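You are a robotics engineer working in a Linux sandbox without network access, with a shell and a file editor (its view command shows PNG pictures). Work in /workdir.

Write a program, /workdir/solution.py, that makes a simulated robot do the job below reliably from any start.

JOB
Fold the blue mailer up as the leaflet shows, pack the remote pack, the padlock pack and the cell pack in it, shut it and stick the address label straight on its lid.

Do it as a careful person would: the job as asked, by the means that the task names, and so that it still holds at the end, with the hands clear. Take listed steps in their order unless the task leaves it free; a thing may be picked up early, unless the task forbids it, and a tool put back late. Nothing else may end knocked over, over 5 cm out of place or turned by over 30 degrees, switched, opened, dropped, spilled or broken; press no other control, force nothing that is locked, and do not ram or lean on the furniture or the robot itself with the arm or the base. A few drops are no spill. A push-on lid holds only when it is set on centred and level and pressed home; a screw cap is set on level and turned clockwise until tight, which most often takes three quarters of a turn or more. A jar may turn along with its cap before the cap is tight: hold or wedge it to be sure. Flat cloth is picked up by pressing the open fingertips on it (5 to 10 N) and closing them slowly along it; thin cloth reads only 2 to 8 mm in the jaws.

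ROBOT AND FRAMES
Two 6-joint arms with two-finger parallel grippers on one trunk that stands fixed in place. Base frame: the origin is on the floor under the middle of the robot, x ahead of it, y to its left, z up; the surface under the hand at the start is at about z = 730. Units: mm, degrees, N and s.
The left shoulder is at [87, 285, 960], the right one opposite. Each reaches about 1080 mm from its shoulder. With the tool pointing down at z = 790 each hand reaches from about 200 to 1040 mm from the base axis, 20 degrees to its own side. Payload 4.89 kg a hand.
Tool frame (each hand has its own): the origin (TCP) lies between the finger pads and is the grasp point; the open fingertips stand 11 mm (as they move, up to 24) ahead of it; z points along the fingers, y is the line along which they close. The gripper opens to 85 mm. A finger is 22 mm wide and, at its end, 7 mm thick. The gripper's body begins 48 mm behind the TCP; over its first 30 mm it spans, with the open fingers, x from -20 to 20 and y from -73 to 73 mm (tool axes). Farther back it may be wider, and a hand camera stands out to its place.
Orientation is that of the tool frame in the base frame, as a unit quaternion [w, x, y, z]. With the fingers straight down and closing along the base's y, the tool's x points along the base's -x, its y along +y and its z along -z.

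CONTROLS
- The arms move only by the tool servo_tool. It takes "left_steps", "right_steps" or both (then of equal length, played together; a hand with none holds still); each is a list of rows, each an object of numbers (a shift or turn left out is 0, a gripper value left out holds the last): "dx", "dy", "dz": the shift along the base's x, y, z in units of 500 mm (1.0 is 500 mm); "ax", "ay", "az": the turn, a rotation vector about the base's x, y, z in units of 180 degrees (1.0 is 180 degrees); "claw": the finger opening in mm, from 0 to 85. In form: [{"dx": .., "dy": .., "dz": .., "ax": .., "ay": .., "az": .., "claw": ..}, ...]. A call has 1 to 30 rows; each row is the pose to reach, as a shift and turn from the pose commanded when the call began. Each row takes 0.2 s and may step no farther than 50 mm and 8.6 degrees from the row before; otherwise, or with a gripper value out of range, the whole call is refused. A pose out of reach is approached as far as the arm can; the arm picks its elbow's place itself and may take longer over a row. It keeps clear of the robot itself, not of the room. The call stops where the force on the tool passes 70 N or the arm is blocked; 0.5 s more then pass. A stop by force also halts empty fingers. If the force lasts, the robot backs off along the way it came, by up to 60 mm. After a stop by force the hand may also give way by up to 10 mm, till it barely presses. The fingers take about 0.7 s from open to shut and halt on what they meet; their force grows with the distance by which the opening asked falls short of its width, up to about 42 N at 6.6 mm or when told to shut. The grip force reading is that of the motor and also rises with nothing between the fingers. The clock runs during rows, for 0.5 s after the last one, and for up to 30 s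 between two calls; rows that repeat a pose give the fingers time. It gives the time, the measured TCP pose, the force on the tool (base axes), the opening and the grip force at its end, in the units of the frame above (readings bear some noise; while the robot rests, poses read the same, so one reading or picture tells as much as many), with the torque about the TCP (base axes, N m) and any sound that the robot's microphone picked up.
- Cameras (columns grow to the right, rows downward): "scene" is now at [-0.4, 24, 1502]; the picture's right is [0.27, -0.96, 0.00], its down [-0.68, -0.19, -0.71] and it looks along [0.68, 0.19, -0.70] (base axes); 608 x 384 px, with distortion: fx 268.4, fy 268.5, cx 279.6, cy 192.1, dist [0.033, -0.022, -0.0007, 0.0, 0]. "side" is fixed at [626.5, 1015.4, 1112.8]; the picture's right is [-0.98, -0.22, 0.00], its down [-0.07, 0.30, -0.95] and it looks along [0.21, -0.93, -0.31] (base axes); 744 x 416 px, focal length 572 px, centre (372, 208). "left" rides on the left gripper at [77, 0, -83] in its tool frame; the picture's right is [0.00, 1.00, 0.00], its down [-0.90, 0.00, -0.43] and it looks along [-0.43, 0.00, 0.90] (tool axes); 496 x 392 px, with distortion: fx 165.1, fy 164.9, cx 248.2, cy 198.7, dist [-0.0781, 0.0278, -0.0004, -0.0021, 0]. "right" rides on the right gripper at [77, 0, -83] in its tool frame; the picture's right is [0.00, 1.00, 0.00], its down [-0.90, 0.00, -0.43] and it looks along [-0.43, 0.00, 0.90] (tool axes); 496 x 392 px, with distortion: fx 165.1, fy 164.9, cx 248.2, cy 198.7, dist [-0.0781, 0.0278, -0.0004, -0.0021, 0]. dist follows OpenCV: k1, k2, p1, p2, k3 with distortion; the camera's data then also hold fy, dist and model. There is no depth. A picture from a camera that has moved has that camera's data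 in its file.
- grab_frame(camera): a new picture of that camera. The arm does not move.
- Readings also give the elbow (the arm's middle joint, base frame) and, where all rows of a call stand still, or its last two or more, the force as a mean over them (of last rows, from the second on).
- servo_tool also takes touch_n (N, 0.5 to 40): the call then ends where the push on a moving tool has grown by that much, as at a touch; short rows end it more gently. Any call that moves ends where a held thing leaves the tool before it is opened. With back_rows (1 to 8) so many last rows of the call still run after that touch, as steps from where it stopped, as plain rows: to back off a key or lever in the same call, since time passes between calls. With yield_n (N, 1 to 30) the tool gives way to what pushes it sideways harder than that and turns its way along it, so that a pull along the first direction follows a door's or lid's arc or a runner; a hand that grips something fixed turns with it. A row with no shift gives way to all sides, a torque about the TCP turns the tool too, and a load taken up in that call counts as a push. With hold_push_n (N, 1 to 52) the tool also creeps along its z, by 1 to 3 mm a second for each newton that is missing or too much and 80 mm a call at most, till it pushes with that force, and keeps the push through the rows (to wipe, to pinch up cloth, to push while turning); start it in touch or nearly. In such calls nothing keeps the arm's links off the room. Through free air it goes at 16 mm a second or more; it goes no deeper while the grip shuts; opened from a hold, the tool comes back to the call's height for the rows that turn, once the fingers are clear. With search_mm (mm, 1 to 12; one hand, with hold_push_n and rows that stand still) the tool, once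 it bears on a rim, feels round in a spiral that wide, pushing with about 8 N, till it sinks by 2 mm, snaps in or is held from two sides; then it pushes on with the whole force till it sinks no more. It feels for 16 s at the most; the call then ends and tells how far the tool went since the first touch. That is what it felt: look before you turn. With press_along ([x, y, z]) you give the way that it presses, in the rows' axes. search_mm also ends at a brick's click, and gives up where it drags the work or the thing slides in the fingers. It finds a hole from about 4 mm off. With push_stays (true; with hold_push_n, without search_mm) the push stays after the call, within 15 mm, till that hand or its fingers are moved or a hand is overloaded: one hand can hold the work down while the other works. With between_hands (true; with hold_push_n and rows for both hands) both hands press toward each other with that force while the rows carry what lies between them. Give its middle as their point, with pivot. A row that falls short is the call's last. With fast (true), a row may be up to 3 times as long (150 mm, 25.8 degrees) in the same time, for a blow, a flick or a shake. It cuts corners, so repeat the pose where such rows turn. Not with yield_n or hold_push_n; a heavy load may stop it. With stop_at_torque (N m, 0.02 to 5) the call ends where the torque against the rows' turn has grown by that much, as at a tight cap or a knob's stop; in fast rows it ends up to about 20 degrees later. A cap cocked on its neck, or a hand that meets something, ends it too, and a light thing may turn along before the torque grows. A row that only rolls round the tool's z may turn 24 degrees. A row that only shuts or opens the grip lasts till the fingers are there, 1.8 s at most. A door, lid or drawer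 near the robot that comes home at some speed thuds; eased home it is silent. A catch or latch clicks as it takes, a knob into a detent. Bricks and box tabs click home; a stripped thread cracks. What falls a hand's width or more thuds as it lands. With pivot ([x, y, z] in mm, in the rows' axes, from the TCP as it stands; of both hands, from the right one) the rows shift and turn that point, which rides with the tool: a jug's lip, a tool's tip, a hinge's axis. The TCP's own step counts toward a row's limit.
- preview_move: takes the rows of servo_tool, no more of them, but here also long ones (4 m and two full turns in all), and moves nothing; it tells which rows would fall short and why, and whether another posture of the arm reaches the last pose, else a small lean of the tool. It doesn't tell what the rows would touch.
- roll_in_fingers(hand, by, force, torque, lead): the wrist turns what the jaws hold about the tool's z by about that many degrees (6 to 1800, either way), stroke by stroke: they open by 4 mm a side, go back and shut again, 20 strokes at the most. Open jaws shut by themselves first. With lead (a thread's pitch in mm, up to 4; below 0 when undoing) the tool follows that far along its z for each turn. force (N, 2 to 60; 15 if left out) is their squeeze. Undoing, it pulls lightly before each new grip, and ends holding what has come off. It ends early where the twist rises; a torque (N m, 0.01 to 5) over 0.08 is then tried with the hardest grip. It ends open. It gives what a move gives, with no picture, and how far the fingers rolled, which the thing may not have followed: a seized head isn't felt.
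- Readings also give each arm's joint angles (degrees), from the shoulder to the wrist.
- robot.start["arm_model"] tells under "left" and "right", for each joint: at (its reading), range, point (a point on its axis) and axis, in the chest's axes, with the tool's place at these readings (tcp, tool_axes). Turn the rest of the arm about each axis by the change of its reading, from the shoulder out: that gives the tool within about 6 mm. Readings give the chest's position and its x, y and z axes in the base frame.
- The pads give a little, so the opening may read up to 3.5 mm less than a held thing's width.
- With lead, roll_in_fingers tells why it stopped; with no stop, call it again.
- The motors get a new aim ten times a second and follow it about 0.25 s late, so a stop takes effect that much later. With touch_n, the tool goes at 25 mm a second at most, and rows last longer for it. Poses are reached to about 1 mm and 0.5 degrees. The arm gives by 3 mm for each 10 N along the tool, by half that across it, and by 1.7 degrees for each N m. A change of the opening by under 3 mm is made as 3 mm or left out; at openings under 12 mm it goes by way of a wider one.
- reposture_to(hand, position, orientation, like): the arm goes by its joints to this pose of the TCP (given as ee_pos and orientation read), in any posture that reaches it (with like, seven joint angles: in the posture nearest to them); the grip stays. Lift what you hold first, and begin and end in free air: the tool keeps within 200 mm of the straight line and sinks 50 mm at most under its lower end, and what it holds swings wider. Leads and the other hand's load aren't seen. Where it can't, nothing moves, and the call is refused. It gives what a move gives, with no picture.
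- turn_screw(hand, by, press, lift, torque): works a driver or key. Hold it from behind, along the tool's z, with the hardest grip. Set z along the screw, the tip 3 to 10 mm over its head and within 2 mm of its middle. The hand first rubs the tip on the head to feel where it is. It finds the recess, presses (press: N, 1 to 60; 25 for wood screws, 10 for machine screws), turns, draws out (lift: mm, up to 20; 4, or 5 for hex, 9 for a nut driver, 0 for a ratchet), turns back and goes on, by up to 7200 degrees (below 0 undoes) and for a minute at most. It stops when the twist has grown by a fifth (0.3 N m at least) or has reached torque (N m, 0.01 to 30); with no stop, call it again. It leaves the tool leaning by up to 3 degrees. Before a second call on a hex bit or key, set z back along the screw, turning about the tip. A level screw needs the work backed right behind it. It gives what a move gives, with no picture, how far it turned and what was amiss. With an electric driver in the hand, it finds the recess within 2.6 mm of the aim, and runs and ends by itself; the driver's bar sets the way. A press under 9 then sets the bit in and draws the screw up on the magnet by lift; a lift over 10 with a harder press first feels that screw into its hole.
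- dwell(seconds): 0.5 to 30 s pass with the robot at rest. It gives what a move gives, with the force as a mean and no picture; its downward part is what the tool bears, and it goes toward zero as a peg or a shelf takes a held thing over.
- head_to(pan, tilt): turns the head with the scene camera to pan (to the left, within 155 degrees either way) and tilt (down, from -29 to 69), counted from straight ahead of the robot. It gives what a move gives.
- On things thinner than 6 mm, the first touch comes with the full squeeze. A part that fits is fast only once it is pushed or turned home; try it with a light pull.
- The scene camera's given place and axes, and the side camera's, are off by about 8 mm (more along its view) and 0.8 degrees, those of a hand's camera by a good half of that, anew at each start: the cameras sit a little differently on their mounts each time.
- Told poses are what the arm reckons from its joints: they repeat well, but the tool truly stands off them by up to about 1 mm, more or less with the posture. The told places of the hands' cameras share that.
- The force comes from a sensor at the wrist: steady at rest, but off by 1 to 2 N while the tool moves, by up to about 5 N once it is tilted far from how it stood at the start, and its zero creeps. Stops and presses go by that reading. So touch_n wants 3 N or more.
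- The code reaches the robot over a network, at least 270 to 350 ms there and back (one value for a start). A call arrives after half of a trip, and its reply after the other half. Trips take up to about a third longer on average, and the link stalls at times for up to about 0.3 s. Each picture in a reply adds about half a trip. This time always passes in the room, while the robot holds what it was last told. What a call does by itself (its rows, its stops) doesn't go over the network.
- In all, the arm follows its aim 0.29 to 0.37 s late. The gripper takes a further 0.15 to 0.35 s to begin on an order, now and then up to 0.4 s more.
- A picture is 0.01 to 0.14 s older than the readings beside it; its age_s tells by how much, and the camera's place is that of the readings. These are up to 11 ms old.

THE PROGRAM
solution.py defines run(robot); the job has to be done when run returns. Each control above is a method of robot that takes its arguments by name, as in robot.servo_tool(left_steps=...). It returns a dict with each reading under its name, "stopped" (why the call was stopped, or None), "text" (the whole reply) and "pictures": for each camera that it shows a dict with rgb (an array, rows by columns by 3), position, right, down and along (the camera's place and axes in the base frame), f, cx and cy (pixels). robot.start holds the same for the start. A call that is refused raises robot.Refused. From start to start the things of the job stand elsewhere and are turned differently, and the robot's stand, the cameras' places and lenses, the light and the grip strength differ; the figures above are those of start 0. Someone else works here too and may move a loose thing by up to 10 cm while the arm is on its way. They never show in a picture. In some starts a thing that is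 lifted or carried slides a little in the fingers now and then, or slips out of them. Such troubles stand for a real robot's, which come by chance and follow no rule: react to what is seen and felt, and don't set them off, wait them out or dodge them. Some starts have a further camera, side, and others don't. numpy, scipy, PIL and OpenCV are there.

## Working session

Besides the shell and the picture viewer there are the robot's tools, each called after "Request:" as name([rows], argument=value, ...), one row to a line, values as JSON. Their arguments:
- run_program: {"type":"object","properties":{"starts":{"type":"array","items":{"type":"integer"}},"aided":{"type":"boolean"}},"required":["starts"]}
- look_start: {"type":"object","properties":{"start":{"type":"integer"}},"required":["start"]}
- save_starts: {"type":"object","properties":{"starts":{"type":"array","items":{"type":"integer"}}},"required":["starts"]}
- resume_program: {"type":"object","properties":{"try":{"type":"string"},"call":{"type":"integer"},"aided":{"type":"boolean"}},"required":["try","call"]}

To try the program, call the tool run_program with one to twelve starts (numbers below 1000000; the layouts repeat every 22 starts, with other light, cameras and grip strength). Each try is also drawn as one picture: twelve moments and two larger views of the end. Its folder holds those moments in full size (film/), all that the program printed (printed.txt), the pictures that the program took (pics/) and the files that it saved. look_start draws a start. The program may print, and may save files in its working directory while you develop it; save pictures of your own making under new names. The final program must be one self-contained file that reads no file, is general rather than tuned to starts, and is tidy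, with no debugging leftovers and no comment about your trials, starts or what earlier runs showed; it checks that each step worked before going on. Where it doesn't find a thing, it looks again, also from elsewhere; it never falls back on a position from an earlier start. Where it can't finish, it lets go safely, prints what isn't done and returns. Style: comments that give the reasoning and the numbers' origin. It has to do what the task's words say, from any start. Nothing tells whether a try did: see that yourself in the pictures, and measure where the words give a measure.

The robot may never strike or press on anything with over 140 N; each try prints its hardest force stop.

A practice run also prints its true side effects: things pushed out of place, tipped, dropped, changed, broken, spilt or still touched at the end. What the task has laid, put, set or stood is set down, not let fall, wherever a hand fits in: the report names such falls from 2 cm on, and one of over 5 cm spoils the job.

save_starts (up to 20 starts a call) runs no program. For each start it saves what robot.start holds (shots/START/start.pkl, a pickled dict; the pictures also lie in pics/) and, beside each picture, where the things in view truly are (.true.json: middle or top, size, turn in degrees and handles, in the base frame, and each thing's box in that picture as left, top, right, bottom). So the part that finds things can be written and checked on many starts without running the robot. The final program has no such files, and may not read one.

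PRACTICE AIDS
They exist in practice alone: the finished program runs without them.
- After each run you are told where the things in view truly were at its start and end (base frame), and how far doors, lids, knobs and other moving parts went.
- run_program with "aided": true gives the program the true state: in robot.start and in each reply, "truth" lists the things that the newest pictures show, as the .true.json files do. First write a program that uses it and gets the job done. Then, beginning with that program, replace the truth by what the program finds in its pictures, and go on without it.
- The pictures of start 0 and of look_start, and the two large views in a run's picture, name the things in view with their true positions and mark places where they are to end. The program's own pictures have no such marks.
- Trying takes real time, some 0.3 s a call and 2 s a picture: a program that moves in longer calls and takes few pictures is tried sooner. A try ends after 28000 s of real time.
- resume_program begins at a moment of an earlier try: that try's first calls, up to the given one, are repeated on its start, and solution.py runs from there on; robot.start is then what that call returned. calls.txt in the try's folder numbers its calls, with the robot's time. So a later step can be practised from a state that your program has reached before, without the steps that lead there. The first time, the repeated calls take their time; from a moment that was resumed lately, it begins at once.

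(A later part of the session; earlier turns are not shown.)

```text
The mailer is folded, packed, shut and labelled.

start 161: the program ran to its end; ended at 882 s after 434 calls; force stops 0; side effects: none; picture: runs/075_start161/film.png
truly, at the start (base frame, mm): blue mailer middle [721.0, 291.0, 731.0], turned -92.0 degrees; remote pack middle [668.0, -15.0, 739.0], turned -164.0 degrees; blue mailer inside top [725.0, 291.0, 733.0], turned -92.0 degrees; padlock pack middle [784.0, -17.0, 738.0], turned 52.0 degrees; cell pack middle [911.0, 76.0, 738.0], turned -170.0 degrees; address label middle [931.0, 506.0, 806.0], turned -110.0 degrees; blue mailer left front ear middle [643.0, 407.0, 731.0], turned to -0.0 degrees (shut 90.0, open 0.0); blue mailer front wall middle [638.0, 294.0, 731.0], turned to 0.0 degrees (shut 90.0, open 0.0); green lead middle [727.0, -120.0, 734.0]; black lead middle [727.0, -225.0, 734.0]; blue mailer right inner wall middle [713.0, 97.0, 731.0], turned to -0.0 degrees (shut 90.0, open 0.0); blue mailer left outer wall middle [725.0, 416.0, 731.0], turned to -0.0 degrees (shut 90.0, open 0.0); blue mailer left wall top middle [727.0, 451.0, 731.0], turned to -0.0 degrees (shut 90.0, open 0.0); blue mailer right front ear middle [635.0, 182.0, 731.0], turned to -0.0 degrees (shut 90.0, open 0.0); blue mailer left inner wall middle [728.0, 484.0, 731.0], turned to -0.0 degrees (shut 90.0, open 0.0); blue mailer right wall top middle [714.0, 131.0, 731.0], turned to -0.0 degrees (shut 90.0, open 0.0)
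truly, at the end (base frame, mm): blue mailer middle [686.0, 215.0, 731.0], turned -89.0 degrees; remote pack middle [692.0, 262.0, 742.0], turned -89.0 degrees; blue mailer inside top [690.0, 215.0, 733.0], turned -89.0 degrees; padlock pack middle [694.0, 165.0, 741.0], turned 90.0 degrees; cell pack middle [693.0, 209.0, 741.0], turned 91.0 degrees; address label middle [691.0, 218.0, 794.0], turned -89.0 degrees; blue mailer left wall top middle [685.0, 305.0, 794.0], turned to 92.8 degrees (shut 90.0, open 0.0); blue mailer left front ear middle [656.0, 305.0, 762.0], turned to 89.4 degrees (shut 90.0, open 0.0); blue mailer left outer wall middle [685.0, 309.0, 763.0], turned to 89.6 degrees (shut 90.0, open 0.0); blue mailer left lid wing middle [687.0, 296.0, 769.0], turned to 93.7 degrees (shut 90.0, open 0.0); blue mailer left inner wall middle [685.0, 302.0, 764.0], turned to 86.5 degrees (shut 90.0, open 0.0); blue mailer left back ear middle [714.0, 306.0, 761.0], turned to 89.5 degrees (shut 90.0, open 0.0); white lead middle [726.0, -330.0, 734.0]; blue mailer lid middle [687.0, 215.0, 792.0], turned to 91.5 degrees (shut 90.0, open 0.0); blue mailer front wall middle [635.0, 215.0, 763.0], turned to 89.3 degrees (shut 90.0, open 0.0); blue mailer tuck flap middle [638.0, 215.0, 762.0], turned to 88.1 degrees (shut 90.0, open 0.0)
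truly, parts that move: blue mailer left front ear turns from 90 (shut) to 0 (open) degrees: -0 at the start, -0 to 171.2 on the way, 89.4 at the end; blue mailer front wall turns from 90 (shut) to 0 (open) degrees: 0 at the start, 0 to 95.7 on the way, 89.3 at the end; blue mailer right inner wall turns from 90 (shut) to 0 (open) degrees: -0 at the start, -0 to 109.6 on the way, 88 at the end; blue mailer left outer wall turns from 90 (shut) to 0 (open) degrees: -0 at the start, -0 to 90.4 on the way, 89.6 at the end; blue mailer left wall top turns from 90 (shut) to 0 (open) degrees: -0 at the start, -0 to 99.4 on the way, 92.8 at the end; blue mailer right front ear turns from 90 (shut) to 0 (open) degrees: -0 at the start, -0 to 172 on the way, 89.4 at the end; blue mailer left inner wall turns from 90 (shut) to 0 (open) degrees: -0 at the start, -0 to 109.6 on the way, 86.5 at the end; blue mailer right wall top turns from 90 (shut) to 0 (open) degrees: -0 at the start, -0 to 98.9 on the way, 91.4 at the end
The label lies 3 mm from the middle of the lid, turned by 1 degrees.
The mailer is folded, packed, shut and labelled.

start 162: the program ran to its end; ended at 838 s after 410 calls; force stops 0; side effects: none; picture: runs/075_start162/film.png
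truly, at the start (base frame, mm): blue mailer middle [745.0, 193.0, 731.0], turned -78.0 degrees; remote pack middle [668.0, -13.0, 739.0], turned -169.0 degrees; blue mailer inside top [749.0, 193.0, 733.0], turned -78.0 degrees; padlock pack middle [923.0, -51.0, 738.0], turned -127.0 degrees; cell pack middle [787.0, -80.0, 738.0], turned 26.0 degrees; address label middle [851.0, 433.0, 806.0], turned -94.0 degrees; blue mailer left wall top middle [713.0, 349.0, 731.0], turned to -0.0 degrees (shut 90.0, open 0.0); blue mailer left inner wall middle [706.0, 382.0, 731.0], turned to -0.0 degrees (shut 90.0, open 0.0); blue mailer left outer wall middle [720.0, 315.0, 731.0], turned to -0.0 degrees (shut 90.0, open 0.0); blue mailer left front ear middle [643.0, 286.0, 731.0], turned to -0.0 degrees (shut 90.0, open 0.0); green lead middle [727.0, -170.0, 734.0]; blue mailer left back ear middle [802.0, 319.0, 731.0], turned to 0.0 degrees (shut 90.0, open 0.0); black lead middle [726.0, -275.0, 734.0]; label feeder middle [912.0, 428.0, 767.0], turned -94.0 degrees; blue mailer front wall middle [664.0, 176.0, 731.0], turned to 0.0 degrees (shut 90.0, open 0.0); blue mailer left lid wing middle [885.0, 329.0, 731.0], turned to 0.0 degrees (shut 90.0, open 0.0)
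truly, at the end (base frame, mm): blue mailer middle [687.0, 216.0, 731.0], turned -89.0 degrees; remote pack middle [691.0, 263.0, 742.0], turned -89.0 degrees; blue mailer inside top [691.0, 216.0, 733.0], turned -89.0 degrees; padlock pack middle [691.0, 167.0, 741.0], turned -90.0 degrees; cell pack middle [691.0, 213.0, 741.0], turned 92.0 degrees; address label middle [690.0, 218.0, 794.0], turned -89.0 degrees; blue mailer left wall top middle [686.0, 307.0, 794.0], turned to 91.7 degrees (shut 90.0, open 0.0); blue mailer left front ear middle [657.0, 306.0, 762.0], turned to 89.4 degrees (shut 90.0, open 0.0); blue mailer left outer wall middle [686.0, 310.0, 763.0], turned to 89.6 degrees (shut 90.0, open 0.0); blue mailer left lid wing middle [687.0, 297.0, 769.0], turned to 93.4 degrees (shut 90.0, open 0.0); blue mailer left inner wall middle [686.0, 303.0, 764.0], turned to 87.7 degrees (shut 90.0, open 0.0); blue mailer left back ear middle [714.0, 307.0, 761.0], turned to 89.5 degrees (shut 90.0, open 0.0); white lead middle [726.0, -380.0, 734.0]; blue mailer lid middle [687.0, 216.0, 792.0], turned to 91.5 degrees (shut 90.0, open 0.0); black lead middle [726.0, -275.0, 734.0]; blue mailer front wall middle [635.0, 216.0, 763.0], turned to 89.3 degrees (shut 90.0, open 0.0)
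truly, parts that move: blue mailer left wall top turns from 90 (shut) to 0 (open) degrees: -0 at the start, -0 to 99.4 on the way, 91.7 at the end; blue mailer left inner wall turns from 90 (shut) to 0 (open) degrees: -0 at the start, -0 to 109.5 on the way, 87.7 at the end; blue mailer left outer wall turns from 90 (shut) to 0 (open) degrees: -0 at the start, -0 to 90.4 on the way, 89.6 at the end; blue mailer left front ear turns from 90 (shut) to 0 (open) degrees: -0 at the start, -0 to 172 on the way, 89.4 at the end; blue mailer left back ear turns from 90 (shut) to 0 (open) degrees: 0 at the start, -12.4 to 172 on the way, 89.5 at the end; blue mailer front wall turns from 90 (shut) to 0 (open) degrees: 0 at the start, 0 to 95.5 on the way, 89.3 at the end; blue mailer left lid wing turns from 90 (shut) to 0 (open) degrees: 0 at the start, 0 to 162.1 on the way, 93.4 at the end; blue mailer back wall turns from 90 (shut) to 0 (open) degrees: -0 at the start, -0 to 148.6 on the way, 91.1 at the end
The label lies 2 mm from the middle of the lid, turned by 0 degrees.
The mailer is folded, packed, shut and labelled.

start 163: the program ran to its end; ended at 990 s after 542 calls; force stops 0; side effects: none; picture: runs/075_start163/film.png
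truly, at the start (base frame, mm): blue mailer middle [778.0, 244.0, 731.0], turned -82.0 degrees; remote pack middle [716.0, -25.0, 739.0], turned 165.0 degrees; blue mailer inside top [782.0, 245.0, 733.0], turned -82.0 degrees; padlock pack middle [904.0, 3.0, 738.0], turned 1.0 degrees; cell pack middle [974.0, -17.0, 738.0], turned 75.0 degrees; address label middle [873.0, 482.0, 806.0], turned -89.0 degrees; blue mailer left front ear middle [682.0, 345.0, 731.0], turned to -0.0 degrees (shut 90.0, open 0.0); blue mailer left wall top middle [757.0, 403.0, 731.0], turned to -0.0 degrees (shut 90.0, open 0.0); blue mailer left inner wall middle [752.0, 436.0, 731.0], turned to -0.0 degrees (shut 90.0, open 0.0); blue mailer left outer wall middle [761.0, 368.0, 731.0], turned to -0.0 degrees (shut 90.0, open 0.0); blue mailer front wall middle [696.0, 233.0, 731.0], turned to 0.0 degrees (shut 90.0, open 0.0); blue mailer left back ear middle [844.0, 366.0, 731.0], turned to 0.0 degrees (shut 90.0, open 0.0); green lead middle [777.0, -120.0, 734.0]; black lead middle [777.0, -225.0, 734.0]; blue mailer back wall middle [860.0, 255.0, 731.0], turned to -0.0 degrees (shut 90.0, open 0.0); white lead middle [776.0, -330.0, 734.0]
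truly, at the end (base frame, mm): blue mailer middle [720.0, 217.0, 731.0], turned -89.0 degrees; remote pack middle [724.0, 264.0, 742.0], turned -89.0 degrees; blue mailer inside top [724.0, 217.0, 733.0], turned -89.0 degrees; padlock pack middle [727.0, 167.0, 741.0], turned -88.0 degrees; cell pack middle [723.0, 213.0, 741.0], turned 91.0 degrees; address label middle [722.0, 219.0, 794.0], turned -86.0 degrees; blue mailer left wall top middle [718.0, 307.0, 794.0], turned to 91.1 degrees (shut 90.0, open 0.0); blue mailer left front ear middle [688.0, 306.0, 762.0], turned to 89.4 degrees (shut 90.0, open 0.0); blue mailer left outer wall middle [717.0, 310.0, 763.0], turned to 89.6 degrees (shut 90.0, open 0.0); blue mailer left lid wing middle [719.0, 298.0, 769.0], turned to 91.7 degrees (shut 90.0, open 0.0); blue mailer left inner wall middle [718.0, 303.0, 764.0], turned to 88.3 degrees (shut 90.0, open 0.0); blue mailer left back ear middle [746.0, 308.0, 761.0], turned to 89.5 degrees (shut 90.0, open 0.0); blue mailer lid middle [720.0, 217.0, 792.0], turned to 91.5 degrees (shut 90.0, open 0.0); white lead middle [776.0, -330.0, 734.0]; blue mailer front wall middle [668.0, 216.0, 763.0], turned to 89.3 degrees (shut 90.0, open 0.0); blue mailer tuck flap middle [671.0, 216.0, 762.0], turned to 88.1 degrees (shut 90.0, open 0.0)
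truly, parts that move: blue mailer left front ear turns from 90 (shut) to 0 (open) degrees: -0 at the start, -0 to 172 on the way, 89.4 at the end; blue mailer left wall top turns from 90 (shut) to 0 (open) degrees: -0 at the start, -0 to 99.4 on the way, 91.1 at the end; blue mailer left inner wall turns from 90 (shut) to 0 (open) degrees: -0 at the start, -0 to 109.3 on the way, 88.3 at the end; blue mailer left outer wall turns from 90 (shut) to 0 (open) degrees: -0 at the start, -0 to 90.4 on the way, 89.6 at the end; blue mailer front wall turns from 90 (shut) to 0 (open) degrees: 0 at the start, 0 to 94.3 on the way, 89.3 at the end; blue mailer left back ear turns from 90 (shut) to 0 (open) degrees: 0 at the start, -13.5 to 172 on the way, 89.5 at the end; blue mailer back wall turns from 90 (shut) to 0 (open) degrees: -0 at the start, -0 to 149.2 on the way, 91.2 at the end; blue mailer left lid wing turns from 90 (shut) to 0 (open) degrees: 0 at the start, -1.1 to 160.2 on the way, 91.7 at the end
Could not clear the work place: the fingers came down on something beside the remote pack.
The label lies 3 mm from the middle of the lid, turned by 3 degrees.
The mailer is folded, packed, shut and labelled.

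start 164: the program ran to its end; ended at 883 s after 466 calls; force stops 0; side effects: none; picture: runs/075_start164/film.png
truly, at the start (base frame, mm): blue mailer middle [697.0, 234.0, 731.0], turned -107.0 degrees; remote pack middle [682.0, -34.0, 739.0], turned 48.0 degrees; blue mailer inside top [701.0, 233.0, 733.0], turned -107.0 degrees; padlock pack middle [900.0, 20.0, 738.0], turned 167.0 degrees; cell pack middle [1001.0, -31.0, 738.0], turned 122.0 degrees; address label middle [835.0, 485.0, 806.0], turned -87.0 degrees; blue mailer right inner wall middle [642.0, 49.0, 731.0], turned to -0.0 degrees (shut 90.0, open 0.0); green lead middle [727.0, -120.0, 734.0]; blue mailer right wall top middle [651.0, 81.0, 731.0], turned to -0.0 degrees (shut 90.0, open 0.0); blue mailer left front ear middle [651.0, 365.0, 731.0], turned to -0.0 degrees (shut 90.0, open 0.0); black lead middle [727.0, -225.0, 734.0]; blue mailer left inner wall middle [752.0, 420.0, 731.0], turned to -0.0 degrees (shut 90.0, open 0.0); blue mailer left wall top middle [742.0, 388.0, 731.0], turned to -0.0 degrees (shut 90.0, open 0.0); blue mailer right outer wall middle [661.0, 114.0, 731.0], turned to -0.0 degrees (shut 90.0, open 0.0); blue mailer left outer wall middle [733.0, 354.0, 731.0], turned to -0.0 degrees (shut 90.0, open 0.0); blue mailer right front ear middle [587.0, 150.0, 731.0], turned to -0.0 degrees (shut 90.0, open 0.0)
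truly, at the end (base frame, mm): blue mailer middle [687.0, 216.0, 731.0], turned -91.0 degrees; remote pack middle [694.0, 263.0, 742.0], turned 90.0 degrees; blue mailer inside top [691.0, 216.0, 733.0], turned -91.0 degrees; padlock pack middle [692.0, 167.0, 741.0], turned 89.0 degrees; cell pack middle [692.0, 211.0, 741.0], turned 90.0 degrees; address label middle [690.0, 220.0, 794.0], turned -90.0 degrees; blue mailer left wall top middle [689.0, 306.0, 794.0], turned to 92.4 degrees (shut 90.0, open 0.0); blue mailer left front ear middle [659.0, 307.0, 762.0], turned to 89.4 degrees (shut 90.0, open 0.0); blue mailer left outer wall middle [689.0, 310.0, 763.0], turned to 89.6 degrees (shut 90.0, open 0.0); blue mailer left lid wing middle [690.0, 297.0, 769.0], turned to 94.1 degrees (shut 90.0, open 0.0); blue mailer left inner wall middle [689.0, 303.0, 764.0], turned to 86.9 degrees (shut 90.0, open 0.0); blue mailer left back ear middle [717.0, 306.0, 761.0], turned to 89.5 degrees (shut 90.0, open 0.0); white lead middle [726.0, -330.0, 734.0]; blue mailer lid middle [688.0, 216.0, 792.0], turned to 91.5 degrees (shut 90.0, open 0.0); blue mailer front wall middle [636.0, 217.0, 763.0], turned to 89.3 degrees (shut 90.0, open 0.0); blue mailer tuck flap middle [639.0, 217.0, 762.0], turned to 88.1 degrees (shut 90.0, open 0.0)
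truly, parts that move: blue mailer right inner wall turns from 90 (shut) to 0 (open) degrees: -0 at the start, -0 to 109.5 on the way, 89.7 at the end; blue mailer right wall top turns from 90 (shut) to 0 (open) degrees: -0 at the start, -0 to 98.5 on the way, 89.6 at the end; blue mailer left front ear turns from 90 (shut) to 0 (open) degrees: -0 at the start, -0 to 172 on the way, 89.4 at the end; blue mailer left inner wall turns from 90 (shut) to 0 (open) degrees: -0 at the start, -0 to 109.5 on the way, 86.9 at the end; blue mailer left wall top turns from 90 (shut) to 0 (open) degrees: -0 at the start, -0 to 99.5 on the way, 92.4 at the end; blue mailer right outer wall turns from 90 (shut) to 0 (open) degrees: -0 at the start, -0 to 90.4 on the way, 89.6 at the end; blue mailer left outer wall turns from 90 (shut) to 0 (open) degrees: -0 at the start, -0 to 90.4 on the way, 89.6 at the end; blue mailer right front ear turns from 90 (shut) to 0 (open) degrees: -0 at the start, -0 to 172 on the way, 89.4 at the end
The label lies 4 mm from the middle of the lid, turned by 1 degrees.
The mailer is folded, packed, shut and labelled.

start 165: the program ran to its end; ended at 874 s after 432 calls; force stops 0; side effects: none; picture: runs/075_start165/film.png
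truly, at the start (base frame, mm): blue mailer middle [698.0, 237.0, 731.0], turned -77.0 degrees; remote pack middle [667.0, -30.0, 739.0], turned -154.0 degrees; blue mailer inside top [702.0, 238.0, 733.0], turned -77.0 degrees; padlock pack middle [791.0, -17.0, 738.0], turned 23.0 degrees; cell pack middle [919.0, 64.0, 738.0], turned 59.0 degrees; address label middle [901.0, 533.0, 806.0], turned -105.0 degrees; blue mailer left front ear middle [594.0, 329.0, 731.0], turned to -0.0 degrees (shut 90.0, open 0.0); blue mailer left inner wall middle [656.0, 426.0, 731.0], turned to -0.0 degrees (shut 90.0, open 0.0); blue mailer left wall top middle [664.0, 393.0, 731.0], turned to -0.0 degrees (shut 90.0, open 0.0); blue mailer left outer wall middle [671.0, 359.0, 731.0], turned to -0.0 degrees (shut 90.0, open 0.0); blue mailer front wall middle [618.0, 219.0, 731.0], turned to -0.0 degrees (shut 90.0, open 0.0); blue mailer left back ear middle [753.0, 365.0, 731.0], turned to 0.0 degrees (shut 90.0, open 0.0); blue mailer back wall middle [780.0, 255.0, 731.0], turned to -0.0 degrees (shut 90.0, open 0.0); blue mailer right front ear middle [643.0, 110.0, 731.0], turned to -0.0 degrees (shut 90.0, open 0.0); green lead middle [727.0, -120.0, 734.0]; blue mailer left lid wing middle [836.0, 375.0, 731.0], turned to 0.0 degrees (shut 90.0, open 0.0)
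truly, at the end (base frame, mm): blue mailer middle [686.0, 217.0, 731.0], turned -89.0 degrees; remote pack middle [690.0, 263.0, 742.0], turned -89.0 degrees; blue mailer inside top [690.0, 217.0, 733.0], turned -89.0 degrees; padlock pack middle [691.0, 167.0, 741.0], turned 90.0 degrees; cell pack middle [691.0, 213.0, 741.0], turned -89.0 degrees; address label middle [689.0, 220.0, 794.0], turned -90.0 degrees; blue mailer left wall top middle [685.0, 307.0, 794.0], turned to 90.7 degrees (shut 90.0, open 0.0); blue mailer left front ear middle [656.0, 307.0, 762.0], turned to 89.4 degrees (shut 90.0, open 0.0); blue mailer left outer wall middle [685.0, 310.0, 763.0], turned to 89.6 degrees (shut 90.0, open 0.0); blue mailer left lid wing middle [687.0, 298.0, 769.0], turned to 93.1 degrees (shut 90.0, open 0.0); blue mailer left inner wall middle [685.0, 303.0, 764.0], turned to 88.6 degrees (shut 90.0, open 0.0); blue mailer left back ear middle [714.0, 307.0, 761.0], turned to 89.5 degrees (shut 90.0, open 0.0); white lead middle [726.0, -330.0, 734.0]; blue mailer lid middle [687.0, 217.0, 792.0], turned to 91.5 degrees (shut 90.0, open 0.0); blue mailer front wall middle [634.0, 216.0, 763.0], turned to 89.3 degrees (shut 90.0, open 0.0); blue mailer tuck flap middle [637.0, 216.0, 762.0], turned to 88.1 degrees (shut 90.0, open 0.0)
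truly, parts that move: blue mailer left front ear turns from 90 (shut) to 0 (open) degrees: -0 at the start, -0 to 172 on the way, 89.4 at the end; blue mailer left inner wall turns from 90 (shut) to 0 (open) degrees: -0 at the start, -0 to 109.6 on the way, 88.6 at the end; blue mailer left wall top turns from 90 (shut) to 0 (open) degrees: -0 at the start, -0 to 99.2 on the way, 90.7 at the end; blue mailer left outer wall turns from 90 (shut) to 0 (open) degrees: -0 at the start, -0 to 90.4 on the way, 89.6 at the end; blue mailer front wall turns from 90 (shut) to 0 (open) degrees: -0 at the start, -0 to 95.1 on the way, 89.3 at the end; blue mailer left back ear turns from 90 (shut) to 0 (open) degrees: 0 at the start, -12.7 to 172 on the way, 89.5 at the end; blue mailer back wall turns from 90 (shut) to 0 (open) degrees: -0 at the start, -0 to 148.8 on the way, 91.2 at the end; blue mailer right front ear turns from 90 (shut) to 0 (open) degrees: -0 at the start, -0 to 172 on the way, 89.4 at the end
The label lies 3 mm from the middle of the lid, turned by -0 degrees.
The mailer is folded, packed, shut and labelled.

start 166: the program ran to its end; ended at 943 s after 488 calls; force stops 0; side effects: none; picture: runs/075_start166/film.png
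truly, at the start (base frame, mm): blue mailer middle [761.0, 234.0, 731.0], turned -74.0 degrees; remote pack middle [730.0, -49.0, 739.0], turned -88.0 degrees; blue mailer inside top [764.0, 235.0, 733.0], turned -74.0 degrees; padlock pack middle [848.0, -30.0, 738.0], turned 26.0 degrees; cell pack middle [994.0, 86.0, 738.0], turned 52.0 degrees; address label middle [922.0, 485.0, 806.0], turned -66.0 degrees; green lead middle [777.0, -120.0, 734.0]; black lead middle [777.0, -225.0, 734.0]; blue mailer left front ear middle [652.0, 321.0, 731.0], turned to -0.0 degrees (shut 90.0, open 0.0); white lead middle [776.0, -330.0, 734.0]; black plug middle [868.0, -199.0, 737.0], turned -90.0 degrees; green plug middle [878.0, -146.0, 737.0], turned -90.0 degrees; black plug middle [868.0, -251.0, 737.0], turned -90.0 degrees; green plug middle [878.0, -94.0, 737.0], turned -90.0 degrees; blue mailer front wall middle [681.0, 212.0, 731.0], turned to 0.0 degrees (shut 90.0, open 0.0); blue mailer left wall top middle [718.0, 388.0, 731.0], turned to -0.0 degrees (shut 90.0, open 0.0)
truly, at the end (base frame, mm): blue mailer middle [721.0, 218.0, 731.0], turned -90.0 degrees; remote pack middle [728.0, 267.0, 742.0], turned -90.0 degrees; blue mailer inside top [725.0, 218.0, 733.0], turned -90.0 degrees; padlock pack middle [729.0, 168.0, 741.0], turned 91.0 degrees; cell pack middle [728.0, 212.0, 741.0], turned 90.0 degrees; address label middle [722.0, 221.0, 794.0], turned -90.0 degrees; blue mailer left wall top middle [721.0, 308.0, 794.0], turned to 92.4 degrees (shut 90.0, open 0.0); blue mailer left front ear middle [692.0, 308.0, 762.0], turned to 89.4 degrees (shut 90.0, open 0.0); blue mailer left outer wall middle [721.0, 312.0, 763.0], turned to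 89.6 degrees (shut 90.0, open 0.0); blue mailer left lid wing middle [722.0, 299.0, 769.0], turned to 93.9 degrees (shut 90.0, open 0.0); blue mailer left inner wall middle [721.0, 305.0, 764.0], turned to 86.9 degrees (shut 90.0, open 0.0); blue mailer left back ear middle [749.0, 308.0, 761.0], turned to 89.5 degrees (shut 90.0, open 0.0); blue mailer lid middle [721.0, 218.0, 792.0], turned to 91.5 degrees (shut 90.0, open 0.0); white lead middle [776.0, -330.0, 734.0]; blue mailer front wall middle [669.0, 218.0, 763.0], turned to 89.3 degrees (shut 90.0, open 0.0); blue mailer tuck flap middle [672.0, 218.0, 762.0], turned to 88.1 degrees (shut 90.0, open 0.0)
truly, parts that move: blue mailer left front ear turns from 90 (shut) to 0 (open) degrees: -0 at the start, -0 to 171.9 on the way, 89.4 at the end; blue mailer front wall turns from 90 (shut) to 0 (open) degrees: 0 at the start, 0 to 93.3 on the way, 89.3 at the end; blue mailer left wall top turns from 90 (shut) to 0 (open) degrees: -0 at the start, -0 to 99.4 on the way, 92.4 at the end; blue mailer left outer wall turns from 90 (shut) to 0 (open) degrees: -0 at the start, -0 to 90.4 on the way, 89.6 at the end; blue mailer left inner wall turns from 90 (shut) to 0 (open) degrees: -0 at the start, -0 to 109.5 on the way, 86.9 at the end; blue mailer right front ear turns from 90 (shut) to 0 (open) degrees: -0 at the start, -0 to 172 on the way, 89.4 at the end; blue mailer right outer wall turns from 90 (shut) to 0 (open) degrees: -0 at the start, -0 to 90.4 on the way, 89.6 at the end; blue mailer right back ear turns from 90 (shut) to 0 (open) degrees: 0 at the start, -27.8 to 172 on the way, 89.5 at the end
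The label lies 4 mm from the middle of the lid, turned by -0 degrees.
The mailer is folded, packed, shut and labelled.

start 167: the program ran to its end; ended at 909 s after 481 calls; force stops 0; side effects: none; picture: runs/075_start167/film.png
truly, at the start (base frame, mm): blue mailer middle [765.0, 232.0, 731.0], turned -81.0 degrees; remote pack middle [977.0, -37.0, 739.0], turned 136.0 degrees; blue mailer inside top [769.0, 232.0, 733.0], turned -81.0 degrees; padlock pack middle [867.0, -7.0, 738.0], turned -96.0 degrees; cell pack middle [695.0, -70.0, 738.0], turned 22.0 degrees; address label middle [854.0, 461.0, 806.0], turned -84.0 degrees; green lead middle [727.0, -170.0, 734.0]; green plug middle [828.0, -144.0, 737.0], turned -90.0 degrees; black lead middle [726.0, -275.0, 734.0]; green plug middle [828.0, -196.0, 737.0], turned -90.0 degrees; black plug middle [818.0, -249.0, 737.0], turned -90.0 degrees; black plug middle [818.0, -301.0, 737.0], turned -90.0 degrees; blue mailer right inner wall middle [797.0, 40.0, 731.0], turned to -0.0 degrees (shut 90.0, open 0.0); blue mailer left front ear middle [666.0, 329.0, 731.0], turned to -0.0 degrees (shut 90.0, open 0.0); blue mailer right wall top middle [792.0, 74.0, 731.0], turned to -0.0 degrees (shut 90.0, open 0.0); white lead middle [726.0, -380.0, 734.0]
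truly, at the end (base frame, mm): blue mailer middle [689.0, 218.0, 731.0], turned -90.0 degrees; remote pack middle [697.0, 265.0, 742.0], turned 89.0 degrees; blue mailer inside top [693.0, 218.0, 733.0], turned -90.0 degrees; padlock pack middle [695.0, 167.0, 741.0], turned -91.0 degrees; cell pack middle [695.0, 214.0, 741.0], turned 88.0 degrees; address label middle [691.0, 221.0, 794.0], turned -90.0 degrees; blue mailer left wall top middle [689.0, 308.0, 794.0], turned to 92.4 degrees (shut 90.0, open 0.0); blue mailer left front ear middle [660.0, 308.0, 762.0], turned to 89.4 degrees (shut 90.0, open 0.0); blue mailer left outer wall middle [689.0, 312.0, 763.0], turned to 89.6 degrees (shut 90.0, open 0.0); blue mailer left lid wing middle [691.0, 298.0, 769.0], turned to 94.2 degrees (shut 90.0, open 0.0); blue mailer left inner wall middle [689.0, 305.0, 764.0], turned to 87.0 degrees (shut 90.0, open 0.0); blue mailer left back ear middle [718.0, 308.0, 761.0], turned to 89.5 degrees (shut 90.0, open 0.0); white lead middle [726.0, -380.0, 734.0]; blue mailer lid middle [689.0, 218.0, 792.0], turned to 91.5 degrees (shut 90.0, open 0.0); black lead middle [726.0, -275.0, 734.0]; blue mailer front wall middle [637.0, 219.0, 763.0], turned to 89.2 degrees (shut 90.0, open 0.0)
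truly, parts that move: blue mailer right inner wall turns from 90 (shut) to 0 (open) degrees: -0 at the start, -0 to 109.3 on the way, 87.9 at the end; blue mailer left front ear turns from 90 (shut) to 0 (open) degrees: -0 at the start, -0 to 171.4 on the way, 89.4 at the end; blue mailer right wall top turns from 90 (shut) to 0 (open) degrees: -0 at the start, -0 to 99.2 on the way, 91.4 at the end; blue mailer left inner wall turns from 90 (shut) to 0 (open) degrees: -0 at the start, -0 to 105.9 on the way, 87 at the end; blue mailer left wall top turns from 90 (shut) to 0 (open) degrees: -0 at the start, -0 to 99.4 on the way, 92.4 at the end; blue mailer left outer wall turns from 90 (shut) to 0 (open) degrees: -0 at the start, -0 to 90.4 on the way, 89.6 at the end; blue mailer front wall turns from 90 (shut) to 0 (open) degrees: 0 at the start, 0 to 95.3 on the way, 89.2 at the end; blue mailer back wall turns from 90 (shut) to 0 (open) degrees: -0 at the start, -0 to 149.4 on the way, 91.2 at the end
Could not clear the work place: the fingers came down on something beside the remote pack.
The label lies 3 mm from the middle of the lid, turned by 0 degrees.
The mailer is folded, packed, shut and labelled.

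start 168: the program ran to its end; ended at 903 s after 452 calls; force stops 0; side effects: none; picture: runs/075_start168/film.png
truly, at the start (base frame, mm): blue mailer middle [731.0, 232.0, 731.0], turned -80.0 degrees; remote pack middle [713.0, -38.0, 739.0], turned -44.0 degrees; blue mailer inside top [735.0, 233.0, 733.0], turned -80.0 degrees; padlock pack middle [932.0, -4.0, 738.0], turned 21.0 degrees; cell pack middle [912.0, 75.0, 738.0], turned -178.0 degrees; address label middle [846.0, 529.0, 806.0], turned -96.0 degrees; green lead middle [727.0, -120.0, 734.0]; blue mailer left front ear middle [631.0, 329.0, 732.0], turned to -0.0 degrees (shut 90.0, open 0.0); black lead middle [727.0, -225.0, 734.0]; green plug middle [828.0, -146.0, 737.0], turned -90.0 degrees; black plug middle [818.0, -199.0, 737.0], turned -90.0 degrees; white lead middle [726.0, -330.0, 734.0]; green plug middle [828.0, -94.0, 737.0], turned -90.0 degrees; blue mailer left inner wall middle [697.0, 423.0, 732.0], turned to -0.0 degrees (shut 90.0, open 0.0); blue mailer left wall top middle [703.0, 390.0, 732.0], turned to -0.0 degrees (shut 90.0, open 0.0); blue mailer front wall middle [649.0, 218.0, 732.0], turned to -0.0 degrees (shut 90.0, open 0.0)
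truly, at the end (base frame, mm): blue mailer middle [688.0, 217.0, 731.0], turned -91.0 degrees; remote pack middle [693.0, 263.0, 742.0], turned -90.0 degrees; blue mailer inside top [692.0, 217.0, 733.0], turned -91.0 degrees; padlock pack middle [694.0, 167.0, 741.0], turned 88.0 degrees; cell pack middle [694.0, 212.0, 741.0], turned 89.0 degrees; address label middle [691.0, 221.0, 794.0], turned -91.0 degrees; blue mailer left wall top middle [689.0, 307.0, 794.0], turned to 91.7 degrees (shut 90.0, open 0.0); blue mailer left front ear middle [660.0, 307.0, 762.0], turned to 89.4 degrees (shut 90.0, open 0.0); blue mailer left outer wall middle [689.0, 310.0, 763.0], turned to 89.6 degrees (shut 90.0, open 0.0); blue mailer left lid wing middle [691.0, 297.0, 769.0], turned to 93.4 degrees (shut 90.0, open 0.0); blue mailer left inner wall middle [689.0, 303.0, 764.0], turned to 87.6 degrees (shut 90.0, open 0.0); blue mailer left back ear middle [718.0, 306.0, 761.0], turned to 89.5 degrees (shut 90.0, open 0.0); white lead middle [726.0, -330.0, 734.0]; blue mailer lid middle [688.0, 217.0, 792.0], turned to 91.5 degrees (shut 90.0, open 0.0); blue mailer front wall middle [636.0, 217.0, 763.0], turned to 89.3 degrees (shut 90.0, open 0.0); blue mailer tuck flap middle [639.0, 217.0, 762.0], turned to 88.1 degrees (shut 90.0, open 0.0)
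truly, parts that move: blue mailer left front ear turns from 90 (shut) to 0 (open) degrees: -0 at the start, -0 to 172 on the way, 89.4 at the end; blue mailer left inner wall turns from 90 (shut) to 0 (open) degrees: -0 at the start, -0 to 109.3 on the way, 87.6 at the end; blue mailer left wall top turns from 90 (shut) to 0 (open) degrees: -0 at the start, -0 to 99.3 on the way, 91.7 at the end; blue mailer front wall turns from 90 (shut) to 0 (open) degrees: -0 at the start, -0 to 95 on the way, 89.3 at the end; blue mailer left outer wall turns from 90 (shut) to 0 (open) degrees: -0 at the start, -0 to 90.4 on the way, 89.6 at the end; blue mailer back wall turns from 90 (shut) to 0 (open) degrees: -0 at the start, -0 to 149 on the way, 91.1 at the end; blue mailer right back ear turns from 90 (shut) to 0 (open) degrees: 0 at the start, -30.3 to 172 on the way, 89.5 at the end; blue mailer right outer wall turns from 90 (shut) to 0 (open) degrees: -0 at the start, -0.1 to 90.4 on the way, 89.6 at the end
The label lies 4 mm from the middle of the lid, turned by -0 degrees.
The mailer is folded, packed, shut and labelled.

start 169: the program ran to its end; ended at 906 s after 476 calls; force stops 0; side effects: none; picture: runs/075_start169/film.png
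truly, at the start (base frame, mm): blue mailer middle [774.0, 244.0, 731.0], turned -84.0 degrees; remote pack middle [752.0, -38.0, 739.0], turned -81.0 degrees; blue mailer inside top [778.0, 245.0, 733.0], turned -84.0 degrees; padlock pack middle [1009.0, 105.0, 738.0], turned -144.0 degrees; cell pack middle [924.0, 28.0, 738.0], turned -158.0 degrees; address label middle [871.0, 520.0, 806.0], turned -85.0 degrees; green lead middle [777.0, -120.0, 734.0]; black lead middle [777.0, -225.0, 734.0]; white lead middle [776.0, -330.0, 734.0]; green plug middle [878.0, -146.0, 737.0], turned -90.0 degrees; black plug middle [868.0, -199.0, 737.0], turned -90.0 degrees; green plug middle [878.0, -94.0, 737.0], turned -90.0 degrees; black plug middle [868.0, -251.0, 737.0], turned -90.0 degrees; blue mailer left inner wall middle [753.0, 437.0, 731.0], turned to -0.0 degrees (shut 90.0, open 0.0); blue mailer left front ear middle [681.0, 347.0, 731.0], turned to -0.0 degrees (shut 90.0, open 0.0); blue mailer left wall top middle [757.0, 403.0, 731.0], turned to -0.0 degrees (shut 90.0, open 0.0)
truly, at the end (base frame, mm): blue mailer middle [718.0, 217.0, 731.0], turned -89.0 degrees; remote pack middle [723.0, 262.0, 742.0], turned -88.0 degrees; blue mailer inside top [722.0, 217.0, 733.0], turned -89.0 degrees; padlock pack middle [726.0, 165.0, 741.0], turned -89.0 degrees; cell pack middle [724.0, 212.0, 741.0], turned 90.0 degrees; address label middle [721.0, 218.0, 794.0], turned -86.0 degrees; blue mailer left wall top middle [716.0, 307.0, 794.0], turned to 92.1 degrees (shut 90.0, open 0.0); blue mailer left front ear middle [686.0, 306.0, 762.0], turned to 89.4 degrees (shut 90.0, open 0.0); blue mailer left outer wall middle [715.0, 310.0, 763.0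], turned to 89.6 degrees (shut 90.0, open 0.0); blue mailer left lid wing middle [717.0, 298.0, 769.0], turned to 93.2 degrees (shut 90.0, open 0.0); blue mailer left inner wall middle [716.0, 303.0, 764.0], turned to 87.3 degrees (shut 90.0, open 0.0); blue mailer left back ear middle [744.0, 308.0, 761.0], turned to 89.5 degrees (shut 90.0, open 0.0); blue mailer lid middle [718.0, 217.0, 792.0], turned to 91.5 degrees (shut 90.0, open 0.0); white lead middle [776.0, -330.0, 734.0]; blue mailer front wall middle [666.0, 216.0, 763.0], turned to 89.2 degrees (shut 90.0, open 0.0); blue mailer tuck flap middle [669.0, 216.0, 762.0], turned to 88.1 degrees (shut 90.0, open 0.0)
truly, parts that move: blue mailer left inner wall turns from 90 (shut) to 0 (open) degrees: -0 at the start, -0 to 109.4 on the way, 87.3 at the end; blue mailer left front ear turns from 90 (shut) to 0 (open) degrees: -0 at the start, -0 to 170.7 on the way, 89.4 at the end; blue mailer left wall top turns from 90 (shut) to 0 (open) degrees: -0 at the start, -0 to 99.4 on the way, 92.1 at the end; blue mailer left outer wall turns from 90 (shut) to 0 (open) degrees: -0 at the start, -0 to 90.4 on the way, 89.6 at the end; blue mailer left back ear turns from 90 (shut) to 0 (open) degrees: 0 at the start, -12.1 to 172 on the way, 89.5 at the end; blue mailer front wall turns from 90 (shut) to 0 (open) degrees: 0 at the start, 0 to 94.5 on the way, 89.2 at the end; blue mailer back wall turns from 90 (shut) to 0 (open) degrees: -0 at the start, -0 to 148.4 on the way, 91.2 at the end; blue mailer right back ear turns from 90 (shut) to 0 (open) degrees: 0 at the start, -27.9 to 171.7 on the way, 89.5 at the end
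The label lies 2 mm from the middle of the lid, turned by 3 degrees.
The mailer is folded, packed, shut and labelled.
```

View /workdir/runs/075_start160/film.png

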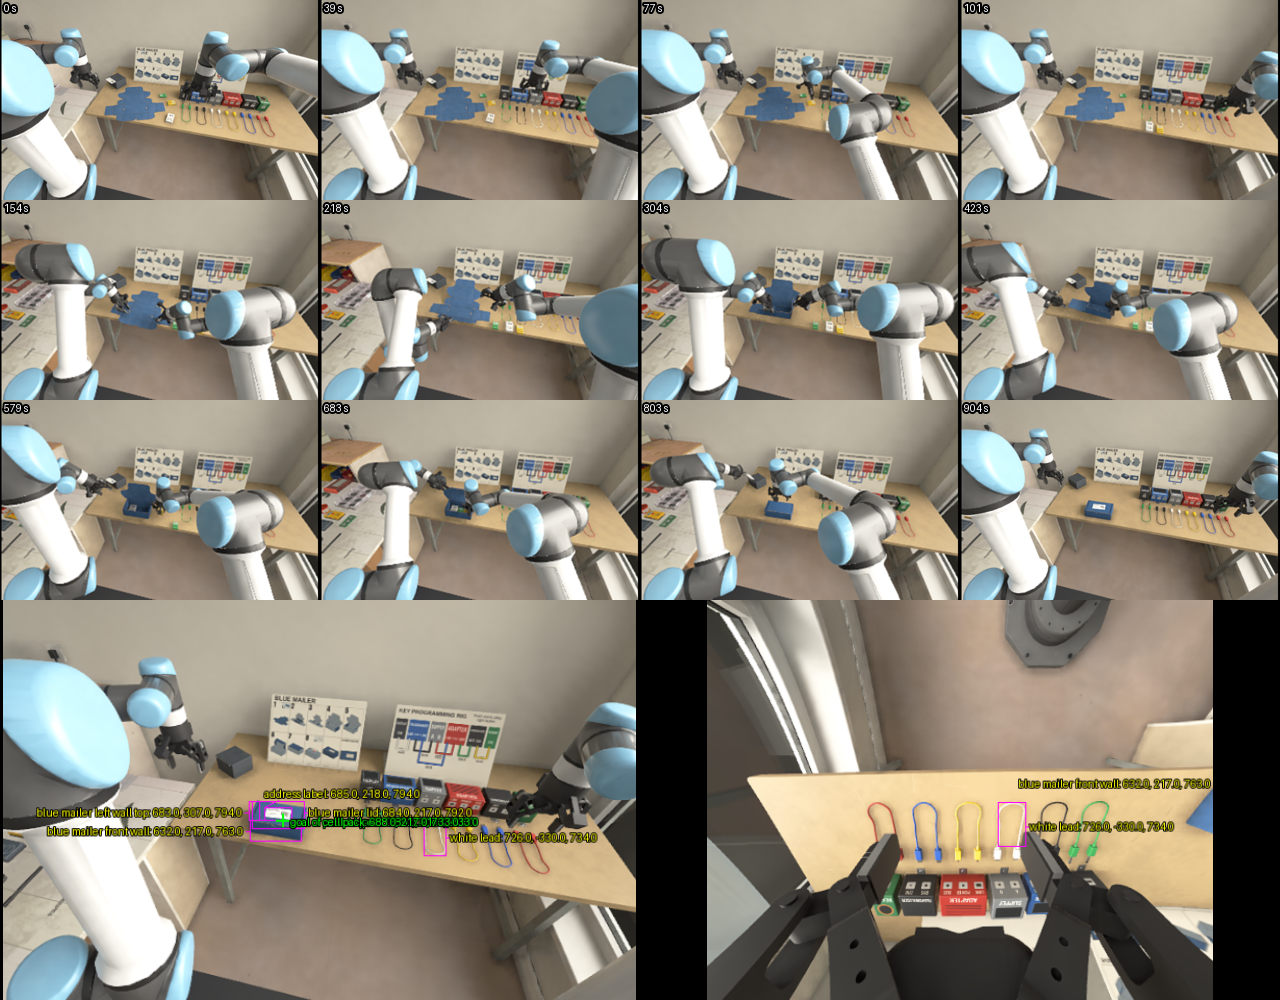

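View /workdir/runs/075_start158/film.png

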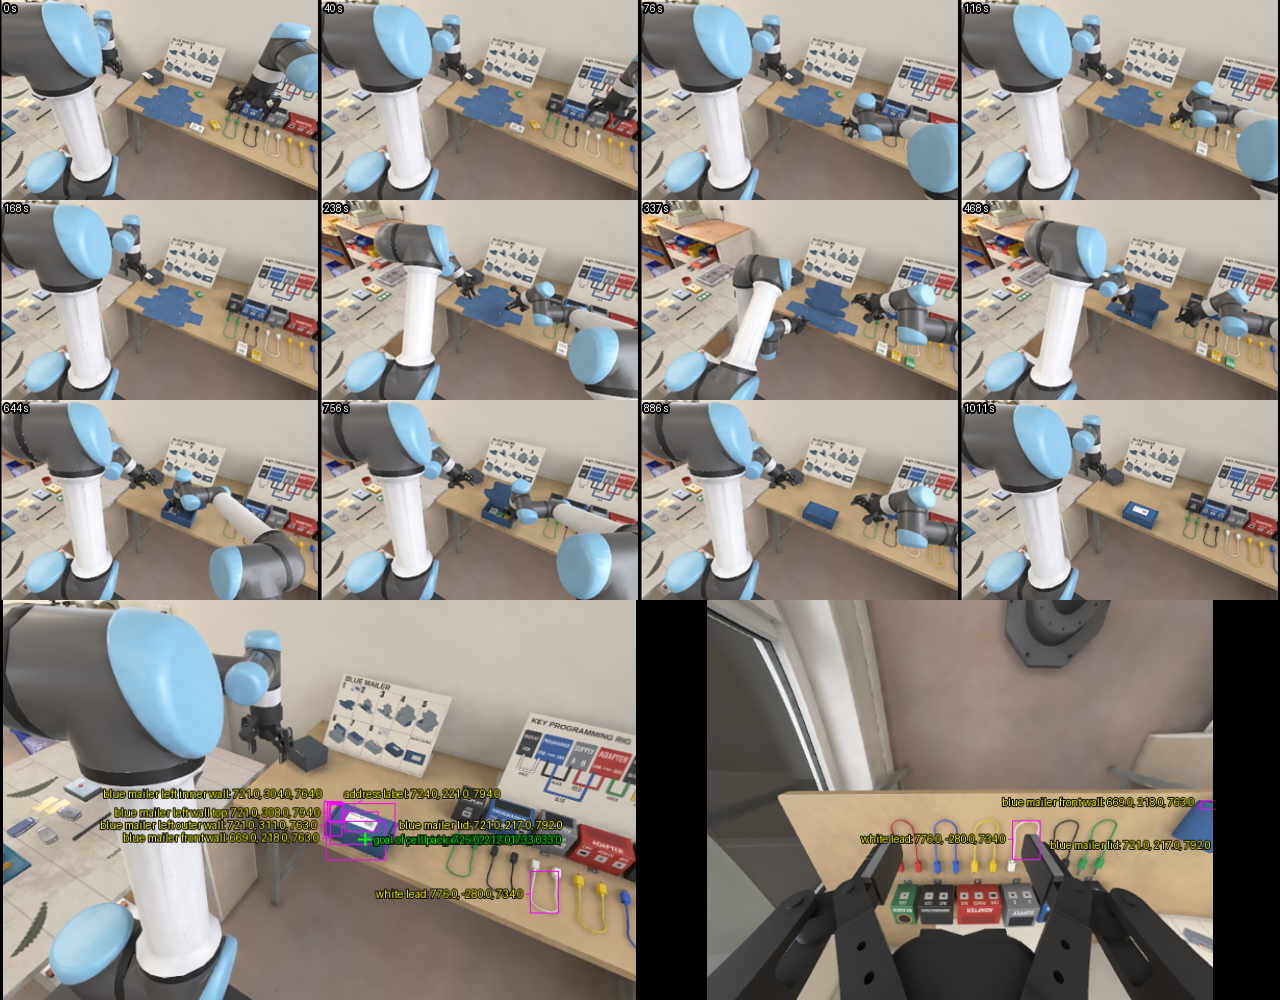

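```bash
cd /workdir; ls runs/075_start160 runs/075_start160/film; ls runs/075_start160/pics | tail -8; for s in 158 159 160 161 162 163 164 165 166 167 168 169; do echo "== $s: $(grep -c -i click runs/075_start$s/calls.txt) clicks, $(grep -c -i thud runs/075_start$s/calls.txt) thuds"; done; tail -5 runs/075_start160/calls.txt | cut -c1-250
```

```text
runs/075_start160:
calls.txt
film
film.png
pics
printed.txt
solution.py

runs/075_start160/film:
00_0s.png
01_39s.png
02_77s.png
03_101s.png
04_154s.png
05_218s.png
06_304s.png
07_423s.png
08_579s.png
09_683s.png
10_803s.png
11_904s.png
461_right.json
461_right.png
475_right.json
475_right.png
477_right.json
477_right.png
499_right.json
499_right.png
== 158: 0 clicks, 0 thuds
== 159: 0 clicks, 0 thuds
== 160: 0 clicks, 0 thuds
== 161: 0 clicks, 0 thuds
== 162: 0 clicks, 0 thuds
== 163: 0 clicks, 0 thuds
== 164: 0 clicks, 0 thuds
== 165: 0 clicks, 0 thuds
== 166: 0 clicks, 0 thuds
== 167: 0 clicks, 0 thuds
== 168: 0 clicks, 0 thuds
== 169: 0 clicks, 0 thuds
448 892.2 s servo_tool
449 893.8 s servo_tool
450 895.8 s servo_tool
451 898.9 s servo_tool
452 904.1 s servo_tool
```

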